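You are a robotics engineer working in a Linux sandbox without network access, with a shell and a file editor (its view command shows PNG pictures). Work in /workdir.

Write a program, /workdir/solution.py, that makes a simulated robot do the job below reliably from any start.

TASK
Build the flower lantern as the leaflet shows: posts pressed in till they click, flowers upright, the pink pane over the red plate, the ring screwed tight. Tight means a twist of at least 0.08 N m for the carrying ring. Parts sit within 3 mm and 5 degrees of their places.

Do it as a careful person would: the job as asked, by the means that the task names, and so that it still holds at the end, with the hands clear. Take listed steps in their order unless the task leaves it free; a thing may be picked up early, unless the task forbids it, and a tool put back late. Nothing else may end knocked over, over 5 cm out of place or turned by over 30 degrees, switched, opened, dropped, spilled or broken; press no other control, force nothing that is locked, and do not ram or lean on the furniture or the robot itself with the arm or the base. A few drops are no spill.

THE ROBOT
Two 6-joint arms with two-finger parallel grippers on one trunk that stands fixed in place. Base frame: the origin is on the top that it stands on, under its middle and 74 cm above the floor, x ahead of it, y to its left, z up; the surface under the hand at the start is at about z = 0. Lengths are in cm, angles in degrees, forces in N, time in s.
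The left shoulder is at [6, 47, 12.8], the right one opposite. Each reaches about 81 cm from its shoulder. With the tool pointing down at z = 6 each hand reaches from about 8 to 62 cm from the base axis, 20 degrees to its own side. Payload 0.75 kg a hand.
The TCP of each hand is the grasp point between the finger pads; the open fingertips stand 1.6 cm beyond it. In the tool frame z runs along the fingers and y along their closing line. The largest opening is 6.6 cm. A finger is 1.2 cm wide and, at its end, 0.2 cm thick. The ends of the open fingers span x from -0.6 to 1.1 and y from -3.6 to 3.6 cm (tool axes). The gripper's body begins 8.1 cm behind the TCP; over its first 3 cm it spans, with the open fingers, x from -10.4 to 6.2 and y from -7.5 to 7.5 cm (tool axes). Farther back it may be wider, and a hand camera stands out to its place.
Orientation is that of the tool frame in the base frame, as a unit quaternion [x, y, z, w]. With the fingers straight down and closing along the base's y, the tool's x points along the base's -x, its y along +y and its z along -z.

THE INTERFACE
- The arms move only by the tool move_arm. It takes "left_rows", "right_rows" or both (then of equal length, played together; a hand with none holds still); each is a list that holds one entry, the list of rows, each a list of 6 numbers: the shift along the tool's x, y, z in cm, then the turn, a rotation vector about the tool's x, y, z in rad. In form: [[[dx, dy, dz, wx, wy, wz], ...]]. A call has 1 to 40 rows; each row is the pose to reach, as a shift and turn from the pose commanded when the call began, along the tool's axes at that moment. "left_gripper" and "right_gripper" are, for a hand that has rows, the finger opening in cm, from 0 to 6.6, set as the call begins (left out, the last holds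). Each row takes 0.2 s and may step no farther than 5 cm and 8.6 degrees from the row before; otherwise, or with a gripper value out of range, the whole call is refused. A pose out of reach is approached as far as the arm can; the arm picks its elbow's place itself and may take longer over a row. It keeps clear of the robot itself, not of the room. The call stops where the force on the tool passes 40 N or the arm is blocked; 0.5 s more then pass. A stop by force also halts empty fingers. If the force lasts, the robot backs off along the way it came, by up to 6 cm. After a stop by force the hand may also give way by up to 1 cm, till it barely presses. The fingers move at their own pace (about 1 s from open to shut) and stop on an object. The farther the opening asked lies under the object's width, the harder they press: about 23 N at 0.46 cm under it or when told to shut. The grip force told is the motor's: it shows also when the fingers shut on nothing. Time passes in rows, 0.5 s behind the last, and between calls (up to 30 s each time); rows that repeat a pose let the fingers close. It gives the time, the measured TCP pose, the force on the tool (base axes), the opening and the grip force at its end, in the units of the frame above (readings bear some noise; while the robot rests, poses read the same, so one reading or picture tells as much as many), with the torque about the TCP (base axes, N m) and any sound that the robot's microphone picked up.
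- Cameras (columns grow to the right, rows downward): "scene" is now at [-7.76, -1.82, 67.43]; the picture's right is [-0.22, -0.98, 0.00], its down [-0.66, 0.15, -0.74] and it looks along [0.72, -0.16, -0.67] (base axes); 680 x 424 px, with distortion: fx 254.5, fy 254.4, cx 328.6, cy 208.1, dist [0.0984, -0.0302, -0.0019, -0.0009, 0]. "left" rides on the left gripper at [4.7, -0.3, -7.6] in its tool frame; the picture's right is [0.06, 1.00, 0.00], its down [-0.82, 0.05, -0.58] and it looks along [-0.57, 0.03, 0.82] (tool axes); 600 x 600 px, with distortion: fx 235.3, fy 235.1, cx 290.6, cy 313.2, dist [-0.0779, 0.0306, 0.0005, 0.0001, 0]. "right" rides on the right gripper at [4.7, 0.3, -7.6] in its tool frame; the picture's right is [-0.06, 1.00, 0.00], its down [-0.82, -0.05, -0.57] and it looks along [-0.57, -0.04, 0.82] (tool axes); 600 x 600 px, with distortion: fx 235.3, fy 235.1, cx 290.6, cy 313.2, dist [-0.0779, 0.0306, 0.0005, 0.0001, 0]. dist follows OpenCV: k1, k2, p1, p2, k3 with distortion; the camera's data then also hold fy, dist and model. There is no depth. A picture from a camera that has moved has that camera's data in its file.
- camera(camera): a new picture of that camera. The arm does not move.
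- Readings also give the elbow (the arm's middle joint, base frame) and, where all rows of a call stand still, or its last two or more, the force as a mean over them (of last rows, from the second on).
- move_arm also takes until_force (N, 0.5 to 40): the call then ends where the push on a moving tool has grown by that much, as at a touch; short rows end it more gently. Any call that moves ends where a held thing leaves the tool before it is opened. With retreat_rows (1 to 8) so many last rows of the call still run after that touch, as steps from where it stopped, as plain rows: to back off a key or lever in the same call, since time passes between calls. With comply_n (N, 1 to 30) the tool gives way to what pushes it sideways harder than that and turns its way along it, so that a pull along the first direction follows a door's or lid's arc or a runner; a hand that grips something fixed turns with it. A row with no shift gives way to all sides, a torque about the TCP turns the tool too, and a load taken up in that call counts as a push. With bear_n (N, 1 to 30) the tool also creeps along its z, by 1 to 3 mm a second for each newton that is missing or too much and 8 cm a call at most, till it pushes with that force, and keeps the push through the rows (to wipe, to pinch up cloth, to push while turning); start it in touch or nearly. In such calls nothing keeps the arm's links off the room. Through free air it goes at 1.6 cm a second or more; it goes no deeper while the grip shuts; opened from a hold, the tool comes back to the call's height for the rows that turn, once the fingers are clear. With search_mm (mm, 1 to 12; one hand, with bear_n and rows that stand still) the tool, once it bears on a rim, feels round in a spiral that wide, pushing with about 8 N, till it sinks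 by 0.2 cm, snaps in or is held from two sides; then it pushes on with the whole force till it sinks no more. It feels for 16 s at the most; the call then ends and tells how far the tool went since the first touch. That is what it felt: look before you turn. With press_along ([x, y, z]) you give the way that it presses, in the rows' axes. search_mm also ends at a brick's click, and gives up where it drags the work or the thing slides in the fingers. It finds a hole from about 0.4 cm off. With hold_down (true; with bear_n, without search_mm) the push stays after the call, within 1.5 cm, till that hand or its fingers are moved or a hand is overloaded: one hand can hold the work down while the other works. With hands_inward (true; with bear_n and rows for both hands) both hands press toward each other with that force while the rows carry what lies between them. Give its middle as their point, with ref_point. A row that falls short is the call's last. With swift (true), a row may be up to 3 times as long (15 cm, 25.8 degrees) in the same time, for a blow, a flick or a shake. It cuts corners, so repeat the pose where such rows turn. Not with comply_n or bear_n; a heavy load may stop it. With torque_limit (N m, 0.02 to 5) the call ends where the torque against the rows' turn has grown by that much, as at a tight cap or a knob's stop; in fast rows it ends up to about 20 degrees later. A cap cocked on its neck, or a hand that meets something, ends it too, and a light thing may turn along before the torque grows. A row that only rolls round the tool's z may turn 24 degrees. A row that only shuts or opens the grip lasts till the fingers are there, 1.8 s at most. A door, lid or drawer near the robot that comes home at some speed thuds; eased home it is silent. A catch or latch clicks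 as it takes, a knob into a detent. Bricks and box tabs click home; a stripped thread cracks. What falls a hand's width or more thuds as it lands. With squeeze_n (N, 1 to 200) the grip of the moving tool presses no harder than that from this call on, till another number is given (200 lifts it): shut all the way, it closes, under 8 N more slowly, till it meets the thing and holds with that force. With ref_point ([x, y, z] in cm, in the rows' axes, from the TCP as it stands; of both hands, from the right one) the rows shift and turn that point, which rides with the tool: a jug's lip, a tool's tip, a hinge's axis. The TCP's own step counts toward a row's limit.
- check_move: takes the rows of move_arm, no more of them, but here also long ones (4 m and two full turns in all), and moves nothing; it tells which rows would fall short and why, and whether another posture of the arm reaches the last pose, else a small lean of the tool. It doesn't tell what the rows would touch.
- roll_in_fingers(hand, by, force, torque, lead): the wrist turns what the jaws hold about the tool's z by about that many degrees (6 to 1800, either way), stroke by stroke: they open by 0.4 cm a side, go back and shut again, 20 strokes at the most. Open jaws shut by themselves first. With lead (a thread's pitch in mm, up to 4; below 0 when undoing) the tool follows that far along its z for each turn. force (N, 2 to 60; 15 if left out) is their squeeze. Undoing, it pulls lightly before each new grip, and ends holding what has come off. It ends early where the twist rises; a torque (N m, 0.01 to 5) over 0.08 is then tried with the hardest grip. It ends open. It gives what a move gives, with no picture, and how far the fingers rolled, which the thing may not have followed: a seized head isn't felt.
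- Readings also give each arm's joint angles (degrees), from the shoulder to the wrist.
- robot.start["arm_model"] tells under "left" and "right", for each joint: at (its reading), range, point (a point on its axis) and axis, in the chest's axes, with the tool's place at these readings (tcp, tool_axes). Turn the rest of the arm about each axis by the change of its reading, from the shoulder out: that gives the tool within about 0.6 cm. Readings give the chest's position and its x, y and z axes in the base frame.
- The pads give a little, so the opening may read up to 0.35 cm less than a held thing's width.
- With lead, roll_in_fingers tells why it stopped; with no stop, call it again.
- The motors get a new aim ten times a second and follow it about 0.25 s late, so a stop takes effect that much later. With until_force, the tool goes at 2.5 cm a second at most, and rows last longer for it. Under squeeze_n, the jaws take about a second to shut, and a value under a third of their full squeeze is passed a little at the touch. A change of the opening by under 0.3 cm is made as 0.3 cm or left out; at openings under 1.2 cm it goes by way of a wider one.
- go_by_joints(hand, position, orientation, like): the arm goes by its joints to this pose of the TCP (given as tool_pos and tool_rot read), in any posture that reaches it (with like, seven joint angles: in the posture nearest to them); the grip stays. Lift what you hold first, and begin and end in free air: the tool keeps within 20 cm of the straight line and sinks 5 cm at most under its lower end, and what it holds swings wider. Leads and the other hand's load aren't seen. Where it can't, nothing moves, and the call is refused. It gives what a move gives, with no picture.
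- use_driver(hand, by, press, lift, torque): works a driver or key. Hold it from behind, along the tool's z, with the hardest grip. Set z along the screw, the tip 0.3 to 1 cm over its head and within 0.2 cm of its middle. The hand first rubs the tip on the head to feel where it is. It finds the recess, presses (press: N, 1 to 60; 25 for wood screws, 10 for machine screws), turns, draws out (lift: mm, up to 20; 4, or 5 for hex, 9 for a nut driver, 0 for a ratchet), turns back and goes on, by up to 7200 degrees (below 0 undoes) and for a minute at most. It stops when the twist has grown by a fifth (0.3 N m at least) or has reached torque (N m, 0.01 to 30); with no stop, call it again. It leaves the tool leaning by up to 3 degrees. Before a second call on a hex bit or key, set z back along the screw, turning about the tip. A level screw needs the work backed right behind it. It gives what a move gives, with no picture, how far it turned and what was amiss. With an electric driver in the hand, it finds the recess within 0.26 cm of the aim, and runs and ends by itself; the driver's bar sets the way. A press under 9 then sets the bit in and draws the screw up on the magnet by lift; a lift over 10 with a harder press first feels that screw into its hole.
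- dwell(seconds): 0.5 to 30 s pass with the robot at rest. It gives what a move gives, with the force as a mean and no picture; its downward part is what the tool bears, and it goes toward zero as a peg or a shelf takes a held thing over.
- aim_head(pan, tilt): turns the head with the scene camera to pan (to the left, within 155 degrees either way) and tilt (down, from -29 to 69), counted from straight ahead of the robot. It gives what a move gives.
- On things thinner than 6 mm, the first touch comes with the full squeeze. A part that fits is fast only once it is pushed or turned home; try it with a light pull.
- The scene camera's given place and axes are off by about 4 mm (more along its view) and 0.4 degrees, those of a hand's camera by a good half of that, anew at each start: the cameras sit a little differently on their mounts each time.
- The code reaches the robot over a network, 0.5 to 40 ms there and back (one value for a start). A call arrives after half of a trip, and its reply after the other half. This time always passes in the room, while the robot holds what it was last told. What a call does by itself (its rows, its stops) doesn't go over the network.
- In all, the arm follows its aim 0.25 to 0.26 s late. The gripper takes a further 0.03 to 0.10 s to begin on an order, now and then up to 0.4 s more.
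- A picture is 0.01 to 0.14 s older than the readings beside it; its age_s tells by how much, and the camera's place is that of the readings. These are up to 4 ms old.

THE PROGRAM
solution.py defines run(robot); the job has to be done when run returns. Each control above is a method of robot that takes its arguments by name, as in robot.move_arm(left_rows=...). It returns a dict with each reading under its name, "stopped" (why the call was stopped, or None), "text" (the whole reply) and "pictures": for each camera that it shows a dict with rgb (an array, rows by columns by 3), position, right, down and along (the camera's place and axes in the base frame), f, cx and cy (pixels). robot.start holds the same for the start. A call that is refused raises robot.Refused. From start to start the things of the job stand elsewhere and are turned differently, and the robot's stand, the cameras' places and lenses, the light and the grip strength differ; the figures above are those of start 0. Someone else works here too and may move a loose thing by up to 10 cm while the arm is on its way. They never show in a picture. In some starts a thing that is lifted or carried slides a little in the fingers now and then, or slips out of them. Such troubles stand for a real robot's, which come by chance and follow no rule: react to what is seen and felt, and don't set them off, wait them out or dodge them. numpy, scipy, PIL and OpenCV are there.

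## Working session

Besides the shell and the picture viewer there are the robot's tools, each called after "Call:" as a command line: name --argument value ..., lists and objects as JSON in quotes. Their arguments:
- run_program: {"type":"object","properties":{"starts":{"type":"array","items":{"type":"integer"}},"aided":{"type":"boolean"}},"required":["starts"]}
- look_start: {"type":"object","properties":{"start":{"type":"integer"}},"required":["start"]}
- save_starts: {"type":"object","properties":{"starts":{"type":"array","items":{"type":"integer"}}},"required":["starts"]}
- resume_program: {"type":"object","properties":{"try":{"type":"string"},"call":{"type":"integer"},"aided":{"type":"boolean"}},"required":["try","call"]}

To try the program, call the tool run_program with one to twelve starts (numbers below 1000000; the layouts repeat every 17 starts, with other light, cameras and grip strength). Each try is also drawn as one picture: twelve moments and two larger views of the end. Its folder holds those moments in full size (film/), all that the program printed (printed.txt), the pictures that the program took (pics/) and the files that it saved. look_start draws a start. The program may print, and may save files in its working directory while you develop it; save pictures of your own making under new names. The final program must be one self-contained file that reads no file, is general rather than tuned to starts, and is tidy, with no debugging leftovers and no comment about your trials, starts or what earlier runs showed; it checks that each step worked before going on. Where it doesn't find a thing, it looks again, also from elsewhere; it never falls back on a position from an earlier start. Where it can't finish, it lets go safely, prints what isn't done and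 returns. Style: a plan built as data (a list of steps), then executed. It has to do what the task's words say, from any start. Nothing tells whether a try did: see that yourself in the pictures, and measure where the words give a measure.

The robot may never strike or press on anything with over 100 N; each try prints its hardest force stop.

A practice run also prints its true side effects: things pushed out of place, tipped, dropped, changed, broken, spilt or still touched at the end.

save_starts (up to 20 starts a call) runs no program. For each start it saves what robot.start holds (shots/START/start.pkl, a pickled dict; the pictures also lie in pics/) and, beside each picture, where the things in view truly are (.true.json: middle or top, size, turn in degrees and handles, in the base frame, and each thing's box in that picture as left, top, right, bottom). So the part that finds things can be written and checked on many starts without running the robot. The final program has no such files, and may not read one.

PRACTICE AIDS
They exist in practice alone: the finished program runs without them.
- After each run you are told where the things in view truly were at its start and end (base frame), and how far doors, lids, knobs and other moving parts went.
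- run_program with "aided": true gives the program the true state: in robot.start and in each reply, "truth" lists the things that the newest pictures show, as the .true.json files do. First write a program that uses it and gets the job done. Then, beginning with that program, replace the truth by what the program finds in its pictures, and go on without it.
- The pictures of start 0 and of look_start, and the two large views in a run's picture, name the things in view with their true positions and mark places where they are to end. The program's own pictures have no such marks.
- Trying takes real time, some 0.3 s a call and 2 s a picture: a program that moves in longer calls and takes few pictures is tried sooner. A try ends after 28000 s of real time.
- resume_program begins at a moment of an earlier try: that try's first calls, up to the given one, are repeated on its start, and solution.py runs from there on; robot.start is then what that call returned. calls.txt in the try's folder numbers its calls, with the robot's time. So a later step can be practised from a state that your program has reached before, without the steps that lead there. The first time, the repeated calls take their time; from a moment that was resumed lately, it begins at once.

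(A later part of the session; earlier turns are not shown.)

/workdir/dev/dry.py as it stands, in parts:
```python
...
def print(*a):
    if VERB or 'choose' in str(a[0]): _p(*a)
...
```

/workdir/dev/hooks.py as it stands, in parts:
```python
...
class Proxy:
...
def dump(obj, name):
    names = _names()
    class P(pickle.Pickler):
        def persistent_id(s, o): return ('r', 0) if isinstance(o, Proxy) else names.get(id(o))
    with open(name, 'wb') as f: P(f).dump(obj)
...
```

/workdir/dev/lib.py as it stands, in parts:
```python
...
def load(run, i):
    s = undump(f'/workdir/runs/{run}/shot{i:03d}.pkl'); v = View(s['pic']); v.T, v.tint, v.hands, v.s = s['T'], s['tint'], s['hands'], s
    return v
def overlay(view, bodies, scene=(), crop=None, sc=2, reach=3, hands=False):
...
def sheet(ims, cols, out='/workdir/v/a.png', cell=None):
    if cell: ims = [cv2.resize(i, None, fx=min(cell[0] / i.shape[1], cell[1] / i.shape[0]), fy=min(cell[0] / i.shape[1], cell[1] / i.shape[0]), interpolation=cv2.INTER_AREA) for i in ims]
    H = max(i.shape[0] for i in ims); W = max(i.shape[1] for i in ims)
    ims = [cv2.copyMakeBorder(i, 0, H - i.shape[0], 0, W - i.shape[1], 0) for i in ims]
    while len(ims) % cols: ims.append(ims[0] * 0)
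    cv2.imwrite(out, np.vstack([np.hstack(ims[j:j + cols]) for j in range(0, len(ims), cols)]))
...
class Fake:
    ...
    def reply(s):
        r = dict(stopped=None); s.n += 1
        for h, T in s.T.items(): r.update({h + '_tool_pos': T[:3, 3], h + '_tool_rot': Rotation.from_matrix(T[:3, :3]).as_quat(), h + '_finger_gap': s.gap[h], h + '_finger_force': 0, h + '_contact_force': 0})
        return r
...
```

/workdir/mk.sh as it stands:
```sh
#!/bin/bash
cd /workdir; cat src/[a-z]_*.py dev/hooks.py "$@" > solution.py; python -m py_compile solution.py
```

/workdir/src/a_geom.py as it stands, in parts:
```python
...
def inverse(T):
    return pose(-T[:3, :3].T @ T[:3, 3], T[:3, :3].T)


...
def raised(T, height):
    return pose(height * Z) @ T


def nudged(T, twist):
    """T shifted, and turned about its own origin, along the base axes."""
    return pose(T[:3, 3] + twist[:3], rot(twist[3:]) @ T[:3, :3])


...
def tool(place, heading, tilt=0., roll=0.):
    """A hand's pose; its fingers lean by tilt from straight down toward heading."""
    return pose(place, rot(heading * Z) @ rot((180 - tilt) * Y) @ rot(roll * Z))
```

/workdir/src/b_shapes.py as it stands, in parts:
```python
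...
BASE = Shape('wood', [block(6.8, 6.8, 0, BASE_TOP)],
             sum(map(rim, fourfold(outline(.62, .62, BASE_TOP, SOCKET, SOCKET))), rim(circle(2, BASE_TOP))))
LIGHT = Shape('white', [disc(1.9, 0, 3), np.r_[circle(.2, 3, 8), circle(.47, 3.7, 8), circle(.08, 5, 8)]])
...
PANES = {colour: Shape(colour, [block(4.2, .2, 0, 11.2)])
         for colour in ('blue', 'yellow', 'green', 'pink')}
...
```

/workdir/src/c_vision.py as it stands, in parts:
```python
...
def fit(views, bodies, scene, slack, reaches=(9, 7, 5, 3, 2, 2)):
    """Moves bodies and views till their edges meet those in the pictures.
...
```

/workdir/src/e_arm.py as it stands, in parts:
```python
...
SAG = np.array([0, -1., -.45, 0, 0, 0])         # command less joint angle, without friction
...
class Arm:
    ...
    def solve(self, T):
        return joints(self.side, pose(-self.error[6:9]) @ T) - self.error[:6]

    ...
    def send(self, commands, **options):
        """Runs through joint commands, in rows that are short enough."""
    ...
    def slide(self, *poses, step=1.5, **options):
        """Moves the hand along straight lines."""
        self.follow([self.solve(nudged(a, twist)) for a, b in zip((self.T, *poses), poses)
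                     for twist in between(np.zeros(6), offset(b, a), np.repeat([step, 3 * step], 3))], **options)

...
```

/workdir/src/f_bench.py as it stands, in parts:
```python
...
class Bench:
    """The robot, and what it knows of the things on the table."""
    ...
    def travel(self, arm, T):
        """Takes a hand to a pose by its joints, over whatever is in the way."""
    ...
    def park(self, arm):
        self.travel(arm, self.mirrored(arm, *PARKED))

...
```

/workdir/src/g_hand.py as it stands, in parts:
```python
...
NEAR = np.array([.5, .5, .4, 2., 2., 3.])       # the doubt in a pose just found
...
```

```bash
cd /workdir; for k in 0 3 12 16; do echo "-- $k"; sed -n '/== base/,/== post4/p' runs/021_start$k/log.txt | awk '/ aim /{n++} /aimed/{printf "aim%d %s ", n, $0; n=0} /dip/{printf "%s", substr($0,1,28)} /clicked/{printf " %s", $2} /^==/{print ""}' | sed 's/aimed//g; s/\] \[[^]]*\] */] /g; s/  */ /g' | cut -c1-260; done
cat > dev/t.py <<'EOF'
exec(open('/workdir/dev/lib.py').read())
ims = []
for i in (45, 47, 49, 50):
    v = load('021_start3', i); things = v.s['things']
    pane = [t for t in things if t.shape is PANES['blue']][0]
    fit([v], [pane], things, {pane: NEAR}, (6,4,3,2,2))
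    ims.append(overlay(v, [pane], things, crop=(220, 20, 400, 420), sc=2))
sheet(ims, 4)
EOF
python dev/t.py
```

```text
-- 0

aim1 [ 0.09 -0.04 0.54] dip [ 0.16 -0.03 -0.6 ] [-
aim4 [0.09 0.05 0.44] dip [ 0.06 0.11 -0.05] [-aim10 [0.13 0.21 1.04] dip [ 0.03 0.04 -0.07] [1 False False
aim10 [0.13 0.08 0.44] dip [-0.08 -0.12 -0.23] [- False True
aim6 [0.01 0.05 0.35] dip [-0.12 -0.2 -0.52] [- False True
aim8 [0.09 0.07 0.37] dip [ 0.07 0.1 -0.16] [- True
-- 3

aim3 [-0.02 -0.09 0.4 ] dip [ 0.2 -0.08 0.32] [-
aim10 [0.29 0.29 1.06] dip [ 0.11 -0.01 -0.48] [- False False
aim5 [0.1 0.03 0.57] dip [ 0.2 0.1 -0.07] [- False True
aim3 [0.13 0.12 0.73] dip [ 0.06 0.06 -0.23] [- False True
aim8 [0.07 0.06 0.41] dip [ 0.04 0.1 -0.27] [- False True
-- 12

aim5 [ 0.08 -0.05 0.75] dip [ 0.04 -0.08 0. ] [-
aim8 [0.07 0.06 0.46] dip [-0.13 -0.11 -0.7 ] [- False False
aim6 [0.11 0.13 0.95] dip [0.35 0.25 0.07] [-9.3aim10 [-0.19 0.03 0.74] dip [-0.18 0.02 -0.01] [- False True
aim7 [0.01 0.08 0.43] dip [-0.17 -0.07 -0.66] [1 False True
aim1 [0.1 0.09 0.46] dip [-0.02 -0.09 -0.62] [- True
-- 16

aim3 [0.14 0.03 0.4 ] dip [-0.08 0.13 -0.52] [-
aim4 [0.08 0.05 0.58] dip [0.03 0.03 0.09] [-4.0aim6 [0.1 0.12 0.72] dip [ 0.16 -0. 0.04] [-aim10 [0.02 0.07 0.48] dip [ 0.02 0.25 -0.18] [- False False
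aim6 [0.14 0.06 0.8 ] dip [0.25 0.18 0.08] [-9.4aim10 [0.23 0.16 0.97] dip [ 0.03 0.18 -0.29] [- False False
aim2 [0.05 0.1 0.58] dip [ 0.01 0.16 -0.26] [- False True
aim3 [0.05 0.03 0.18] dip [-0.06 -0.16 -0.55] [- False True
```

View /workdir/v/a.png

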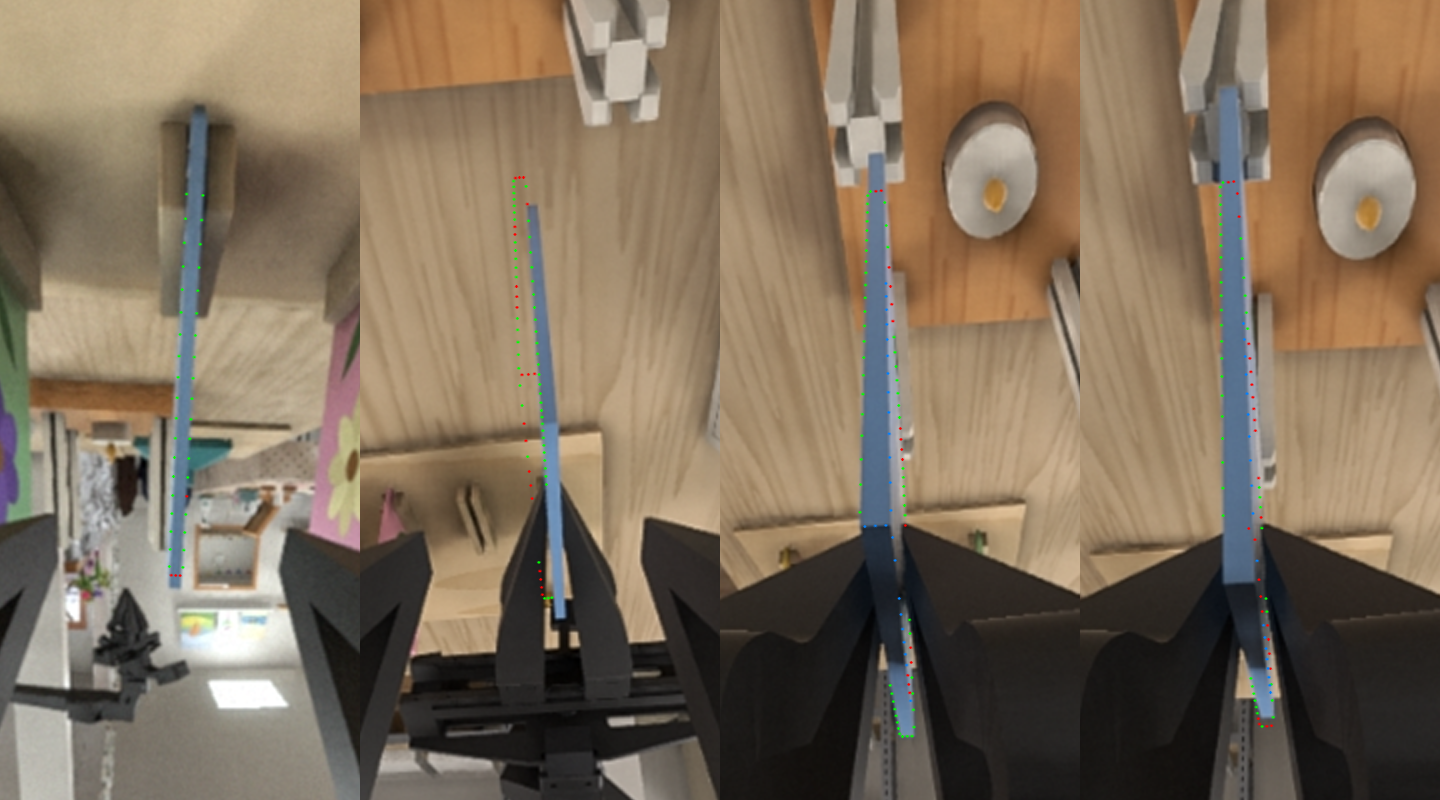

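```bash
cd /workdir; cat > dev/x3.py <<'EOF'
def run(robot):
    b = Bench(Proxy(robot)); a = b.right; b.park(b.left)
    rng = np.random.default_rng(1)
    tipl = inverse(tool(11.4 * Z, 0, 20))
    def tip(T): return (T @ tipl)[:3, 3]
    data = []
    for place, heading in (((45.2, -6.8, 14.6), 0), ((36, -16, 14.6), 90)):
        T0 = tool(place, heading, 20); b.floor = 3
        b.travel(a, raised(T0, 3)); a.slide(T0)
        for name, amp, hold, n in (('A', np.array([.3, 1.3, .7, .7, .7, .7]), 1, 8), ('B', np.array([.3, 1.3, .7, .7, .7, .7]), 2, 6), ('C', np.array([.5, 2, 1.2, 1.2, 1.2, 1.2]), 1, 12)):
            for trial in range(4):
                T = nudged(T0, np.r_[rng.uniform(-.3, .3, 3), 0, 0, 0]); q = a.solve(T); out = []
                for it in range(3):
                    c = a.command + q - a.q if it or trial else q + SAG
                    a.send([c + amp * (1 - k / n) * (-1) ** k for k in range(n) for _ in range(hold)] + [c])
                    out.append(tip(a.T) - tip(T)); data.append((name, a.q - q, a.wind, a.reply['right_contact_force'], a.reply['right_wrist_torque']))
                print(name, *out, a.q - q)
    pickle.dump(data, open('data.pkl', 'wb'))
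EOF
./mk.sh dev/x3.py
```

```text
(no output)
```

Call:
run_program --starts '[3]'

```text
start 3: the program ran to its end; ended at 241 s after 77 calls; force stops 0; side effects: none; picture: runs/022_start3/film.png
truly, at the start (base frame, cm): lantern base middle [46.5, -8.8, 1.2], turned -46.0 degrees; flameless votive light middle [51.0, 6.2, 2.5], turned 46.0 degrees; blue flower pane middle [44.8, 20.2, 6.5], turned 94.0 degrees; yellow flower pane middle [57.5, 21.1, 6.5], turned 94.0 degrees; green flower pane middle [38.4, 19.8, 6.5], turned 94.0 degrees; pink flower pane middle [51.1, 20.7, 6.5], turned 94.0 degrees; lantern roof middle [50.8, -36.6, 4.3], turned -173.0 degrees; grooved corner post middle [40.0, -42.8, 7.5], turned 92.0 degrees; grooved corner post middle [39.8, -37.2, 7.5], turned 92.0 degrees; grooved corner post middle [39.6, -31.6, 7.5], turned 92.0 degrees; grooved corner post middle [39.4, -26.0, 7.5], turned 92.0 degrees; carrying ring middle [41.0, 33.3, 1.6], turned 106.0 degrees; flower lantern leaflet middle [19.4, -7.8, 13.3], turned 96.0 degrees; post rack board middle [48.7, -34.1, 1.2], turned 92.0 degrees
truly, at the end (base frame, cm): lantern base middle [46.5, -8.8, 1.2], turned -46.0 degrees; flameless votive light middle [51.0, 6.2, 2.5], turned 46.0 degrees; blue flower pane middle [44.8, 20.2, 6.5], turned 94.0 degrees; yellow flower pane middle [57.5, 21.1, 6.5], turned 94.0 degrees; green flower pane middle [38.4, 19.8, 6.5], turned 94.0 degrees; pink flower pane middle [51.1, 20.7, 6.5], turned 94.0 degrees; lantern roof middle [50.8, -36.6, 4.3], turned -173.0 degrees; grooved corner post middle [40.0, -42.8, 7.5], turned 92.0 degrees; grooved corner post middle [39.8, -37.2, 7.5], turned 92.0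 degrees; grooved corner post middle [39.6, -31.6, 7.5], turned 92.0 degrees; grooved corner post middle [39.4, -26.0, 7.5], turned 92.0 degrees; carrying ring middle [41.0, 33.3, 1.6], turned 106.0 degrees; flower lantern leaflet middle [19.4, -7.8, 13.3], turned 96.0 degrees; post rack board middle [48.7, -34.1, 1.2], turned 92.0 degrees; pane rack board middle [47.8, 25.5, 1.4], turned 94.0 degrees
```

```bash
cd /workdir; cat runs/022_start3/log.txt
```

```text
A [ 0.18 -0.12  0.41] [-0.02  0.01 -0.11] [-0.09 -0.02 -0.33] [ 0.02  0.12  0.38  0.05 -0.27  0.12]
A [-0.05  0.13 -0.26] [ 0.08  0.04 -0.11] [0.01 0.01 0.01] [-0.03 -0.12  0.2   0.03 -0.18  0.12]
A [ 0.03 -0.07  0.23] [ 0.   -0.16  0.19] [-0.12  0.06  0.11] [ 0.12 -0.24  0.21  0.02 -0.05  0.12]
A [ 0.18 -0.03  0.01] [-0.07  0.2  -0.11] [-0.01 -0.06 -0.08] [ 0.07  0.08  0.03 -0.18  0.06 -0.02]
B [0.09 0.1  0.14] [ 0.04 -0.12 -0.14] [-0.04  0.01  0.33] [-0.07 -0.25 -0.22  0.22  0.32  0.02]
B [ 0.08 -0.06 -0.18] [0.02 0.19 0.09] [-0.12 -0.21 -0.44] [ 0.04  0.3   0.26 -0.13  0.09  0.01]
B [-0.03  0.05  0.4 ] [ 0.18  0.02 -0.02] [-0.   -0.06  0.11] [ 0.03 -0.26  0.26 -0.14 -0.07  0.18]
B [-0.09 -0.07 -0.17] [ 0.11  0.28 -0.02] [-0.11 -0.18  0.27] [ 0.03 -0.46  0.28 -0.08  0.23 -0.13]
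C [0.16 0.06 0.35] [0.08 0.02 0.02] [-0.23 -0.11 -0.19] [-0.02 -0.1   0.46  0.24  0.01  0.11]
C [ 0.21 -0.03  0.01] [-0.11  0.01  0.01] [0.06 0.21 0.28] [ 0.07  0.13 -0.71  0.04  0.31 -0.06]
C [-0.03 -0.01 -0.25] [-0.05 -0.2   0.05] [ 0.09  0.1  -0.17] [ 0.01  0.33 -0.22 -0.04 -0.12  0.05]
C [-0.08 -0.07  0.17] [ 0.03  0.01 -0.11] [-0.04  0.03 -0.15] [ 0.07 -0.03  0.34 -0.04 -0.34 -0.07]
A [ 0.14  0.05 -0.08] [-0.25 -0.15 -0.09] [-0.13  0.05 -0.05] [ 0.07  0.02  0.07  0.15  0.05 -0.24]
A [ 0.03 -0.03 -0.02] [ 0.25 -0.    0.09] [0.04 0.08 0.02] [ 0.02  0.02 -0.04  0.06 -0.11 -0.1 ]
A [-0.11  0.01  0.02] [-0.1  -0.07  0.03] [ 0.21  0.   -0.08] [-0.04  0.18 -0.09 -0.18 -0.27  0.06]
A [0.02 0.04 0.03] [-0.12  0.04  0.01] [ 0.03  0.03 -0.05] [ 0.07 -0.03  0.16 -0.07 -0.3   0.12]
B [ 0.05 -0.05 -0.12] [ 0.04  0.03 -0.01] [-0.15  0.07  0.01] [ 0.12  0.09 -0.15  0.09  0.29 -0.11]
B [ 0.08 -0.02 -0.01] [-0.09 -0.19 -0.04] [0.14 0.07 0.13] [-0.2  -0.09 -0.04  0.31 -0.09 -0.64]
B [ 0.04  0.14 -0.03] [-0.01  0.01 -0.01] [-0.02  0.04  0.07] [ 0.04  0.08 -0.25  0.03  0.31 -0.39]
B [-0.04 -0.06 -0.03] [ 0.06 -0.07 -0.03] [0.02 0.16 0.08] [ 0.12  0.05 -0.19  0.06  0.01 -0.21]
C [ 0.06  0.05 -0.03] [ 0.04  0.06 -0.04] [-0.05 -0.11 -0.04] [-0.09 -0.1   0.19  0.03  0.02 -0.03]
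C [0.14 0.1  0.08] [-0.25 -0.15 -0.02] [0.05 0.08 0.02] [ 0.19 -0.13  0.15 -0.21 -0.39  0.37]
C [-0.06 -0.03 -0.2 ] [0.01 0.04 0.23] [ 0.2  0.  -0. ] [-0.02  0.23 -0.33 -0.26  0.    0.34]
C [-0.09  0.01 -0.13] [-0.02 -0.1   0.01] [-0.1   0.08  0.  ] [ 0.16 -0.08  0.11 -0.01 -0.11  0.23]
```

```bash
cd /workdir; python - <<'EOF'
import re, numpy as np
np.set_printoptions(precision=2, suppress=True, linewidth=220)
for k in (0, 3, 12, 16):
    seq = []
    for l in open(f'runs/021_start{k}/log.txt'):
        if l.startswith('    aim'): seq.append([float(x) for x in re.findall(r'-?\d+\.\d*', l)])
        elif seq:
            s = np.array(seq); seq = []
            if len(s) > 4: print('W', ' '.join('%d/%d' % (a*100, b*100) for a, b in s[:, [0, 3]]), '\n   E', ' '.join('%d/%d' % (a*100, b*100) for a, b in s[:, [2, 5]]), ' S', s[0, 4])
EOF
```

```text
W 3/0 3/0 -1/-4 -4/-8 -5/-10 -7/-13 -7/-25 -8/-25 -10/-30 -11/-38 
   E -35/-30 -31/22 20/40 21/61 36/61 30/75 -3/51 -11/38 12/7 14/48  S 0.8
W 6/12 5/-8 -8/0 -10/-17 -8/-21 -11/-34 -7/-41 -3/-42 -3/-39 4/-45 
   E -5/30 -3/-19 0/-9 14/-9 27/45 8/44 -6/28 -11/-28 10/-10 16/35  S 0.8
W 1/-12 -4/-9 -1/-7 -7/-7 -5/-15 -3/-16 
   E -18/12 -10/-19 7/-46 -3/31 -4/26 -4/22  S 0.8
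W -2/-12 -14/-5 4/0 7/-1 3/19 1/24 3/19 3/16 
   E -27/30 -7/-65 16/-37 -31/-28 -28/-65 -35/-82 -27/-102 4/-90  S 0.66
W -7/-9 -7/-19 -11/-28 -9/-39 -7/-43 13/-15 -5/1 -7/-19 -6/-30 -4/-31 
   E 2/-30 8/-39 19/32 4/39 -9/26 -2/-24 10/1 13/45 9/56 -4/9  S -0.72
W 2/12 9/8 2/12 7/8 4/14 0/7 -8/8 -11/-19 -11/-28 -6/-35 
   E -24/22 -7/6 20/-9 35/24 27/17 -6/31 -20/-21 1/-13 3/4 13/11  S -0.75
W -4/-12 -5/-10 -4/-15 3/-1 3/-1 
   E -13/-30 -34/-31 -33/-56 -8/-64 -3/-53  S 0.8
W -7/5 5/-9 5/15 6/21 7/27 4/30 4/28 0/34 
   E 0/-13 20/-24 -4/32 -15/18 -12/-39 -12/-49 -13/-57 -1/-53  S 0.78
W -3/-12 -9/-8 -1/-10 0/-7 -3/-9 
   E -40/-8 -50/-67 -15/-57 -15/-64 -8/-73  S 0.8
W -19/-12 -13/-14 -13/-21 -10/-28 8/-23 -10/2 -15/-17 -1/-12 
   E -31/30 33/22 38/52 40/66 32/82 4/80 -2/63 2/77  S -0.8
W -1/7 -5/8 -5/-19 -5/-11 -2/0 -5/-5 
   E -13/30 5/-55 -21/0 -36/-54 -27/-39 -2/-46  S -0.7
W -1/2 -5/3 -10/-19 -8/-23 -7/-28 3/-21 8/-15 10/17 -14/0 -12/-20 
   E -32/-20 -42/-32 -28/-69 17/-73 -27/2 -39/-77 -33/-70 -22/-109 13/-78 -28/-19  S -0.41
W 6/5 -8/0 -26/-18 -17/-28 -5/-35 -1/-38 -4/-26 
   E -28/-30 -10/-7 -1/-15 8/-37 18/52 14/52 -2/64  S 0.8
W -1/11 4/9 10/11 8/17 5/28 7/31 2/37 -2/34 -1/31 -2/26 
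   E 9/0 -41/-33 -28/-21 0/-28 5/-36 -20/17 14/-38 -17/-10 -30/-32 -16/-12  S -0.7
W -19/-12 -22/-23 -10/-23 -9/-28 0/-32 -3/-28 
   E -12/23 -30/-34 4/60 6/63 8/49 4/73  S 0.8
W -8/12 -6/-10 2/-6 12/7 13/23 -1/13 6/7 -4/11 -5/10 -4/-13 
   E -10/30 -13/-17 -11/-4 30/14 59/46 20/20 1/42 -11/39 -8/-21 -4/-19  S 0.8
W -9/-12 -19/-20 -6/-7 -6/-20 3/-10 4/-12 
   E -15/30 56/-40 -34/-42 -67/-73 -34/-97 -2/-75  S -0.8
W -14/-12 0/-6 -1/-8 5/3 5/11 6/11 4/4 4/3 1/2 3/4 
   E -21/-28 -23/-14 26/-26 -13/62 12/-22 13/2 -19/-7 -28/-43 -12/-67 -13/-76  S -0.8
```

```bash
cd /workdir; cat > dev/t.py <<'EOF'
exec(open('/workdir/dev/lib.py').read())
ims = []
v = load('021_start7', 24); things = v.s['things']
base = [t for t in things if t.shape is BASE][0]; L = [t for t in things if t.shape is LIGHT][0]
print(base.T[:3,3], [t for t in v.s['truth'] if 'base' in t['name']])
ims.append(overlay(v, [base, L], things, crop=(120, 20, 520, 420), sc=1.5))
v = load('021_start9', 23); things = v.s['things']; L = [t for t in things if t.shape is LIGHT][0]
print(L.T[:3,3])
ims.append(overlay(v, [L], things, crop=(20, 20, 620, 620), sc=1))
sheet(ims, 2)
EOF
python dev/t.py; grep -h "survey white" runs/021_start9/log.txt | tail -1;  sed -n '/== survey/,/== base/p' runs/021_start7/log.txt
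```

```text
[ 40.65 -10.57   0.03] [{'name': 'lantern base', 'centre': [39.9, -10.6, 1.2], 'size': [13.6, 13.8, 2.4], 'yaw': -90.0, 'tilt': 0, 'foot_top_z': [0.0, 2.4]}]
[31.72  1.58  0.43]
survey white [31.72  1.58  0.43] yaw -2.9 lean 1.4 | true c [31.5, 1.4, 2.5] yaw 178.0 tilt 0 foot [0.0, 5.0] dxy [0.19 0.13]
== survey call 44 clock 100 real 309 cpu 71
  choose right cost 1.01 tilt 30 heading 26
  examine 21 trust 0.89 wood [50.49 -3.7   0.11] yaw 25.5 lean 0.5 | true c [49.9, -3.7, 1.2] yaw -155.0 tilt 0 foot [0.0, 2.4] dxy [ 0.58 -0.01]
  choose right cost 0.62 tilt 30 heading 26
  at grasp [ 0.01 -0.03 -0.06 -0.21  0.12  0.  ]
  gap 4.75 32.5 [-0.03  0.02 -0.01 -0.29 -0.04 -0.04]
  examine 22 trust 0.88 wood [ 40.65 -10.57   0.03] yaw 89.8 lean 1.1 | true c [39.9, -10.6, 1.2] yaw -90.0 tilt 0 foot [0.0, 2.4] dxy [0.73 0.01]
== base call 61 clock 151 real 383 cpu 74
```

View /workdir/v/a.png

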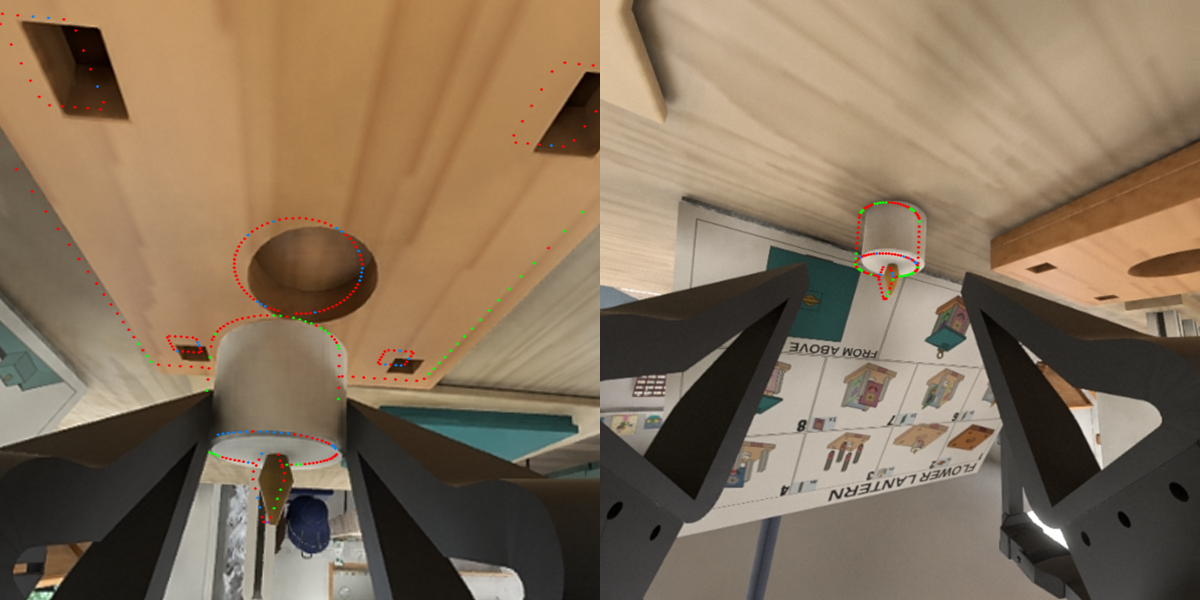

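```bash
cd /workdir && ls && wc -l src/*.py dev/*.py && cat mk.sh && cat src/a_geom.py src/b_shapes.py
```

```text
__pycache__
dev
mk.sh
pics
runs
shots
solution.py
src
start0
v
    96 src/a_geom.py
   155 src/b_shapes.py
   222 src/c_vision.py
   120 src/d_seek.py
   207 src/e_arm.py
   210 src/f_bench.py
   178 src/g_hand.py
   189 src/h_steps.py
    56 dev/arm.py
    29 dev/cam.py
    15 dev/common.py
    44 dev/dry.py
    15 dev/e1.py
    33 dev/e10.py
    31 dev/e11.py
    35 dev/e12.py
     7 dev/e2.py
    32 dev/e3.py
    25 dev/e4.py
    22 dev/e5.py
    38 dev/e6.py
    28 dev/e7.py
    32 dev/e8.py
    37 dev/e9.py
    55 dev/fit0.py
    55 dev/hooks.py
    61 dev/kin.py
    58 dev/lib.py
    15 dev/mont.py
    30 dev/mot0.py
     2 dev/r0.py
    10 dev/t.py
    10 dev/t2.py
    24 dev/world.py
    16 dev/x0.py
    11 dev/x1.py
    11 dev/x2.py
    18 dev/x3.py
  2232 total
#!/bin/bash
cd /workdir; cat src/[a-z]_*.py dev/hooks.py "$@" > solution.py; python -m py_compile solution.py
"""Builds the flower lantern: light, posts, panes, roof and ring, in the leaflet's order.

Every part is found by fitting its shape to the pictures.  Both arms are first calibrated on
the lantern base; the right hand then does the fitting, and the left hand brings it what lies
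out of its reach.  Lengths are in cm, angles in degrees, poses are 4 x 4 matrices.
"""
import collections
import itertools

import cv2
import numpy as np
from scipy.ndimage import gaussian_filter1d
from scipy.optimize import least_squares
from scipy.spatial import ConvexHull
from scipy.spatial.transform import Rotation

# ---------------------------------------------------------------------------------- geometry

X, Y, Z = np.eye(3)


def rot(vector):
    return cv2.Rodrigues(np.radians(np.asarray(vector, float)))[0]


def rotvec(R):
    return np.degrees(Rotation.from_matrix(R[:3, :3]).as_rotvec())


def pose(place=(0, 0, 0), R=np.eye(3)):
    T = np.eye(4)
    T[:3, :3], T[:3, 3] = R, place
    return T


def spin(degrees, axis=Z):
    return pose(R=rot(degrees * axis))


def inverse(T):
    return pose(-T[:3, :3].T @ T[:3, 3], T[:3, :3].T)


def apply(T, points):
    return np.asarray(points, float) @ T[:3, :3].T + T[:3, 3]


def raised(T, height):
    return pose(height * Z) @ T


def nudged(T, twist):
    """T shifted, and turned about its own origin, along the base axes."""
    return pose(T[:3, 3] + twist[:3], rot(twist[3:]) @ T[:3, :3])


def offset(T, origin):
    """The twist that nudges origin into T."""
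    return np.r_[T[:3, 3] - origin[:3, 3], rotvec(T[:3, :3] @ origin[:3, :3].T)]


def norm(vector):
    return np.linalg.norm(vector, axis=-1)


def unit(vector):
    return vector / (norm(vector)[..., None] + 1e-12)


def bearing(vector):
    return np.degrees(np.arctan2(vector[1], vector[0]))


def wrap(angle, period=360):
    return (angle + period / 2) % period - period / 2


def lean(T):
    return np.degrees(np.arccos(np.clip(T[2, 2], -1, 1)))


def upright(T):
    """T with its z axis set vertical."""
    return pose(T[:3, 3], rot(lean(T) * unit(np.cross(T[:3, 2], Z))) @ T[:3, :3])


def nearest(T, like, period=90):
    """T spun about its own z by whole periods, so that it is turned most like another pose."""
    return T @ spin(period * round(bearing(T[:3, :3].T @ like[:3, 0]) / period))


def tool(place, heading, tilt=0., roll=0.):
    """A hand's pose; its fingers lean by tilt from straight down toward heading."""
    return pose(place, rot(heading * Z) @ rot((180 - tilt) * Y) @ rot(roll * Z))


# ------------------------------------------------------------------------------------ shapes


def outline(half_x, half_y, z, x=0., y=0.):
    return np.array([[x + i * half_x, y + j * half_y, z]
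                     for i, j in ((1, 1), (-1, 1), (-1, -1), (1, -1))])


def circle(radius, z, count=24):
    angles = np.arange(count) * 2 * np.pi / count
    return np.c_[radius * np.cos(angles), radius * np.sin(angles), np.full(count, z)]


def block(half_x, half_y, bottom, top, x=0., y=0.):
    return np.r_[outline(half_x, half_y, bottom, x, y), outline(half_x, half_y, top, x, y)]


def disc(radius, bottom, top, count=24):
    return np.r_[circle(radius, bottom, count), circle(radius, top, count)]


def fourfold(points):
    return [apply(spin(90 * k), points) for k in range(4)]


def edge_points(a, b, normals, widths):
    """Rows of point, step to the next, both faces' normals and their widths along an edge."""
    count = int(np.ceil(4 * norm(b - a) ** .7))
    points = a + np.outer((np.arange(count) + .5) / count, b - a)
    return np.c_[points, np.tile(np.r_[(b - a) / count, normals[0], normals[1], widths], (count, 1))]


def rim(points):
    return [(a, b, Z) for a, b in zip(points, np.roll(points, 1, 0))]


class Shape:
    """Convex solids of one colour, and marks on their faces: lines as (start, end, normal)."""

    def __init__(self, colour, solids, marks=()):
        self.colour = colour
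        self.solids = solids
        hulls = [ConvexHull(solid) for solid in solids]
        planes = [np.unique(hull.equations.round(4), axis=0) for hull in hulls]
        most = max(map(len, planes))
        self.planes = np.array([np.resize(p, (most, 4)) for p in planes])
        self.corners = np.vstack(solids)
        self.middle = (self.corners.min(0) + self.corners.max(0)) / 2
        self.radius = norm(self.corners - self.middle).max()
        cloud = np.random.default_rng(0).uniform(self.corners.min(0), self.corners.max(0), (2000, 3))
        self.inner = cloud[self.distance(cloud) < 0][:48]
        edges = np.vstack([edge for hull in hulls for edge in self._edges(hull)])
        points, n1, n2 = edges[:, :3], edges[:, 6:9], edges[:, 9:12]
        seam = np.any([self.distance(points + .03 * a - .01 * b) < 0
                       for a, b in ((n1, n2), (n2, n1))], axis=0)
        self.edges = np.vstack([edges[~seam]] + [edge_points(a, b, (n, n), (1, 1)) for a, b, n in marks])

    @staticmethod
    def _edges(hull):
        for i, corner in np.ndindex(hull.neighbors.shape):
            j = hull.neighbors[i, corner]
            planes = hull.equations[[i, j]]
            if i < j and planes[0, :3] @ planes[1, :3] < .9999:
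                a, b = hull.points[np.delete(hull.simplices[i], corner)]
                reach = norm(np.cross(hull.points - a, unit(b - a)))
                widths = [reach[abs(hull.points @ p[:3] + p[3]) < 1e-3].max() for p in planes]
                yield edge_points(a, b, planes[:, :3], widths)

    def distance(self, points):
        """About how far points lie outside the shape."""
        return (self.planes[..., :3] @ points.T + self.planes[..., 3:]).max(1).min(0)

    def hit(self, origin, rays):
        """The multiple of each ray at which it enters the shape."""
        slope = self.planes[..., :3] @ rays.T + 1e-12
        steps = -(self.planes[..., :3] @ origin + self.planes[..., 3])[..., None] / slope
        enter = np.where(slope < 0, steps, -np.inf).max(1)
        leave = np.where(slope > 0, steps, np.inf).min(1)
        return np.where((enter < leave) & (enter > 0), enter, np.inf).min(0)


def hoop(radius, thickness, height, count):
    """The pieces of a ring that stands in the x-z plane."""
    section = circle(thickness, 0, 8) + radius * X
    cuts = [apply(spin(360 * k / count, Y), section) + height * Z for k in range(count + 1)]
    return [np.r_[a, b] for a, b in zip(cuts, cuts[1:])]


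BASE_TOP, POST_TOP, SOCKET, SOCKET_FLOOR, WELL_FLOOR = 2.4, 13.9, 4.7, 1.2, 1.
BASE = Shape('wood', [block(6.8, 6.8, 0, BASE_TOP)],
             sum(map(rim, fourfold(outline(.62, .62, BASE_TOP, SOCKET, SOCKET))), rim(circle(2, BASE_TOP))))
LIGHT = Shape('white', [disc(1.9, 0, 3), np.r_[circle(.2, 3, 8), circle(.47, 3.7, 8), circle(.08, 5, 8)]])
POST = Shape('white', [block(.46, .46, 1.2, 12.65)] + fourfold(
    np.r_[block(.33, .33, 1.2, 12.2, .57, .57), outline(.185, .185, 12.7, .565, .565)]),
    [mark for y in (-.24, .24) for mark in fourfold([[.9, y, 1.2], [.9, y, 12.2], X])])
PANES = {colour: Shape(colour, [block(4.2, .2, 0, 11.2)])
         for colour in ('blue', 'yellow', 'green', 'pink')}
ROOF = Shape('teal', [block(6.6, 6.6, 0, .75),
                      np.r_[block(6.8, 6.8, .75, 1.27), outline(1.6, 1.6, 3.85)],
                      block(1.6, 1.6, 3.85, 5.95), disc(.3, 5.95, 6.7, 12)])
RING = Shape('gold', [disc(.9, 0, .9, 12)] + hoop(1.5, .3, 2.5, 16))
HOLDERS = {POST: Shape('table', [block(5.2, 5.2, -1.1, -.2), block(2.5, 2.5, -.2, 1.2)]),
           **dict.fromkeys(PANES.values(), Shape('table', [block(4.6, .9, 0, 2)]))}
FINGER = Shape('dark', [np.r_[outline(.55, .1, 1.6, 0, .15), outline(2.9, .7, -5.5, 0, 1.4)],
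                        block(2.2, 1.6, -8.1, -3.8, 0, 2.3)])
PALM = Shape('dark', [block(3, 7.5, -15, -8.1), block(1.6, 2, -11, -7, 4.6),
                      block(3.7, 4, -15, -9, -6.7), block(3, 3.5, -22, -15)])
LIMB = Shape('dark', [block(2.5, 3, -3, 30)])


class Body:
    """A shape at a pose, which may ride with a carrier: an arm or another body."""

    def __init__(self, shape, T):
        self.shape, self.local, self.carrier = shape, T, None

    @property
    def T(self):
        return self.carrier.T @ self.local if self.carrier else self.local

    @T.setter
    def T(self, T):
        self.local = inverse(self.carrier.T) @ T if self.carrier else T

    def ride(self, carrier):
        T, self.carrier = self.T, carrier
        self.T = T

    @property
    def middle(self):
        return apply(self.T, self.shape.middle)

    @property
    def bottom(self):
        return apply(self.T, self.shape.corners)[:, 2].min()

    @property
    def points(self):
        return apply(self.T, self.shape.edges[::2, :3])

    def distance(self, points):
        return self.shape.distance(apply(inverse(self.T), points))

    def gap(self, other, enough=3.):
        """About how far two bodies are apart, or enough if they are farther."""
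        if max(a.distance(b.middle[None])[0] - b.shape.radius
               for a, b in ((self, other), (other, self))) > enough:
            return enough
        return min(enough, self.distance(other.points).min(), other.distance(self.points).min())


def hand_bodies(T, gap):
    return [Body(PALM, T)] + [Body(FINGER, T @ spin(turn) @ pose(gap / 2 * Y)) for turn in (0, 180)]
```

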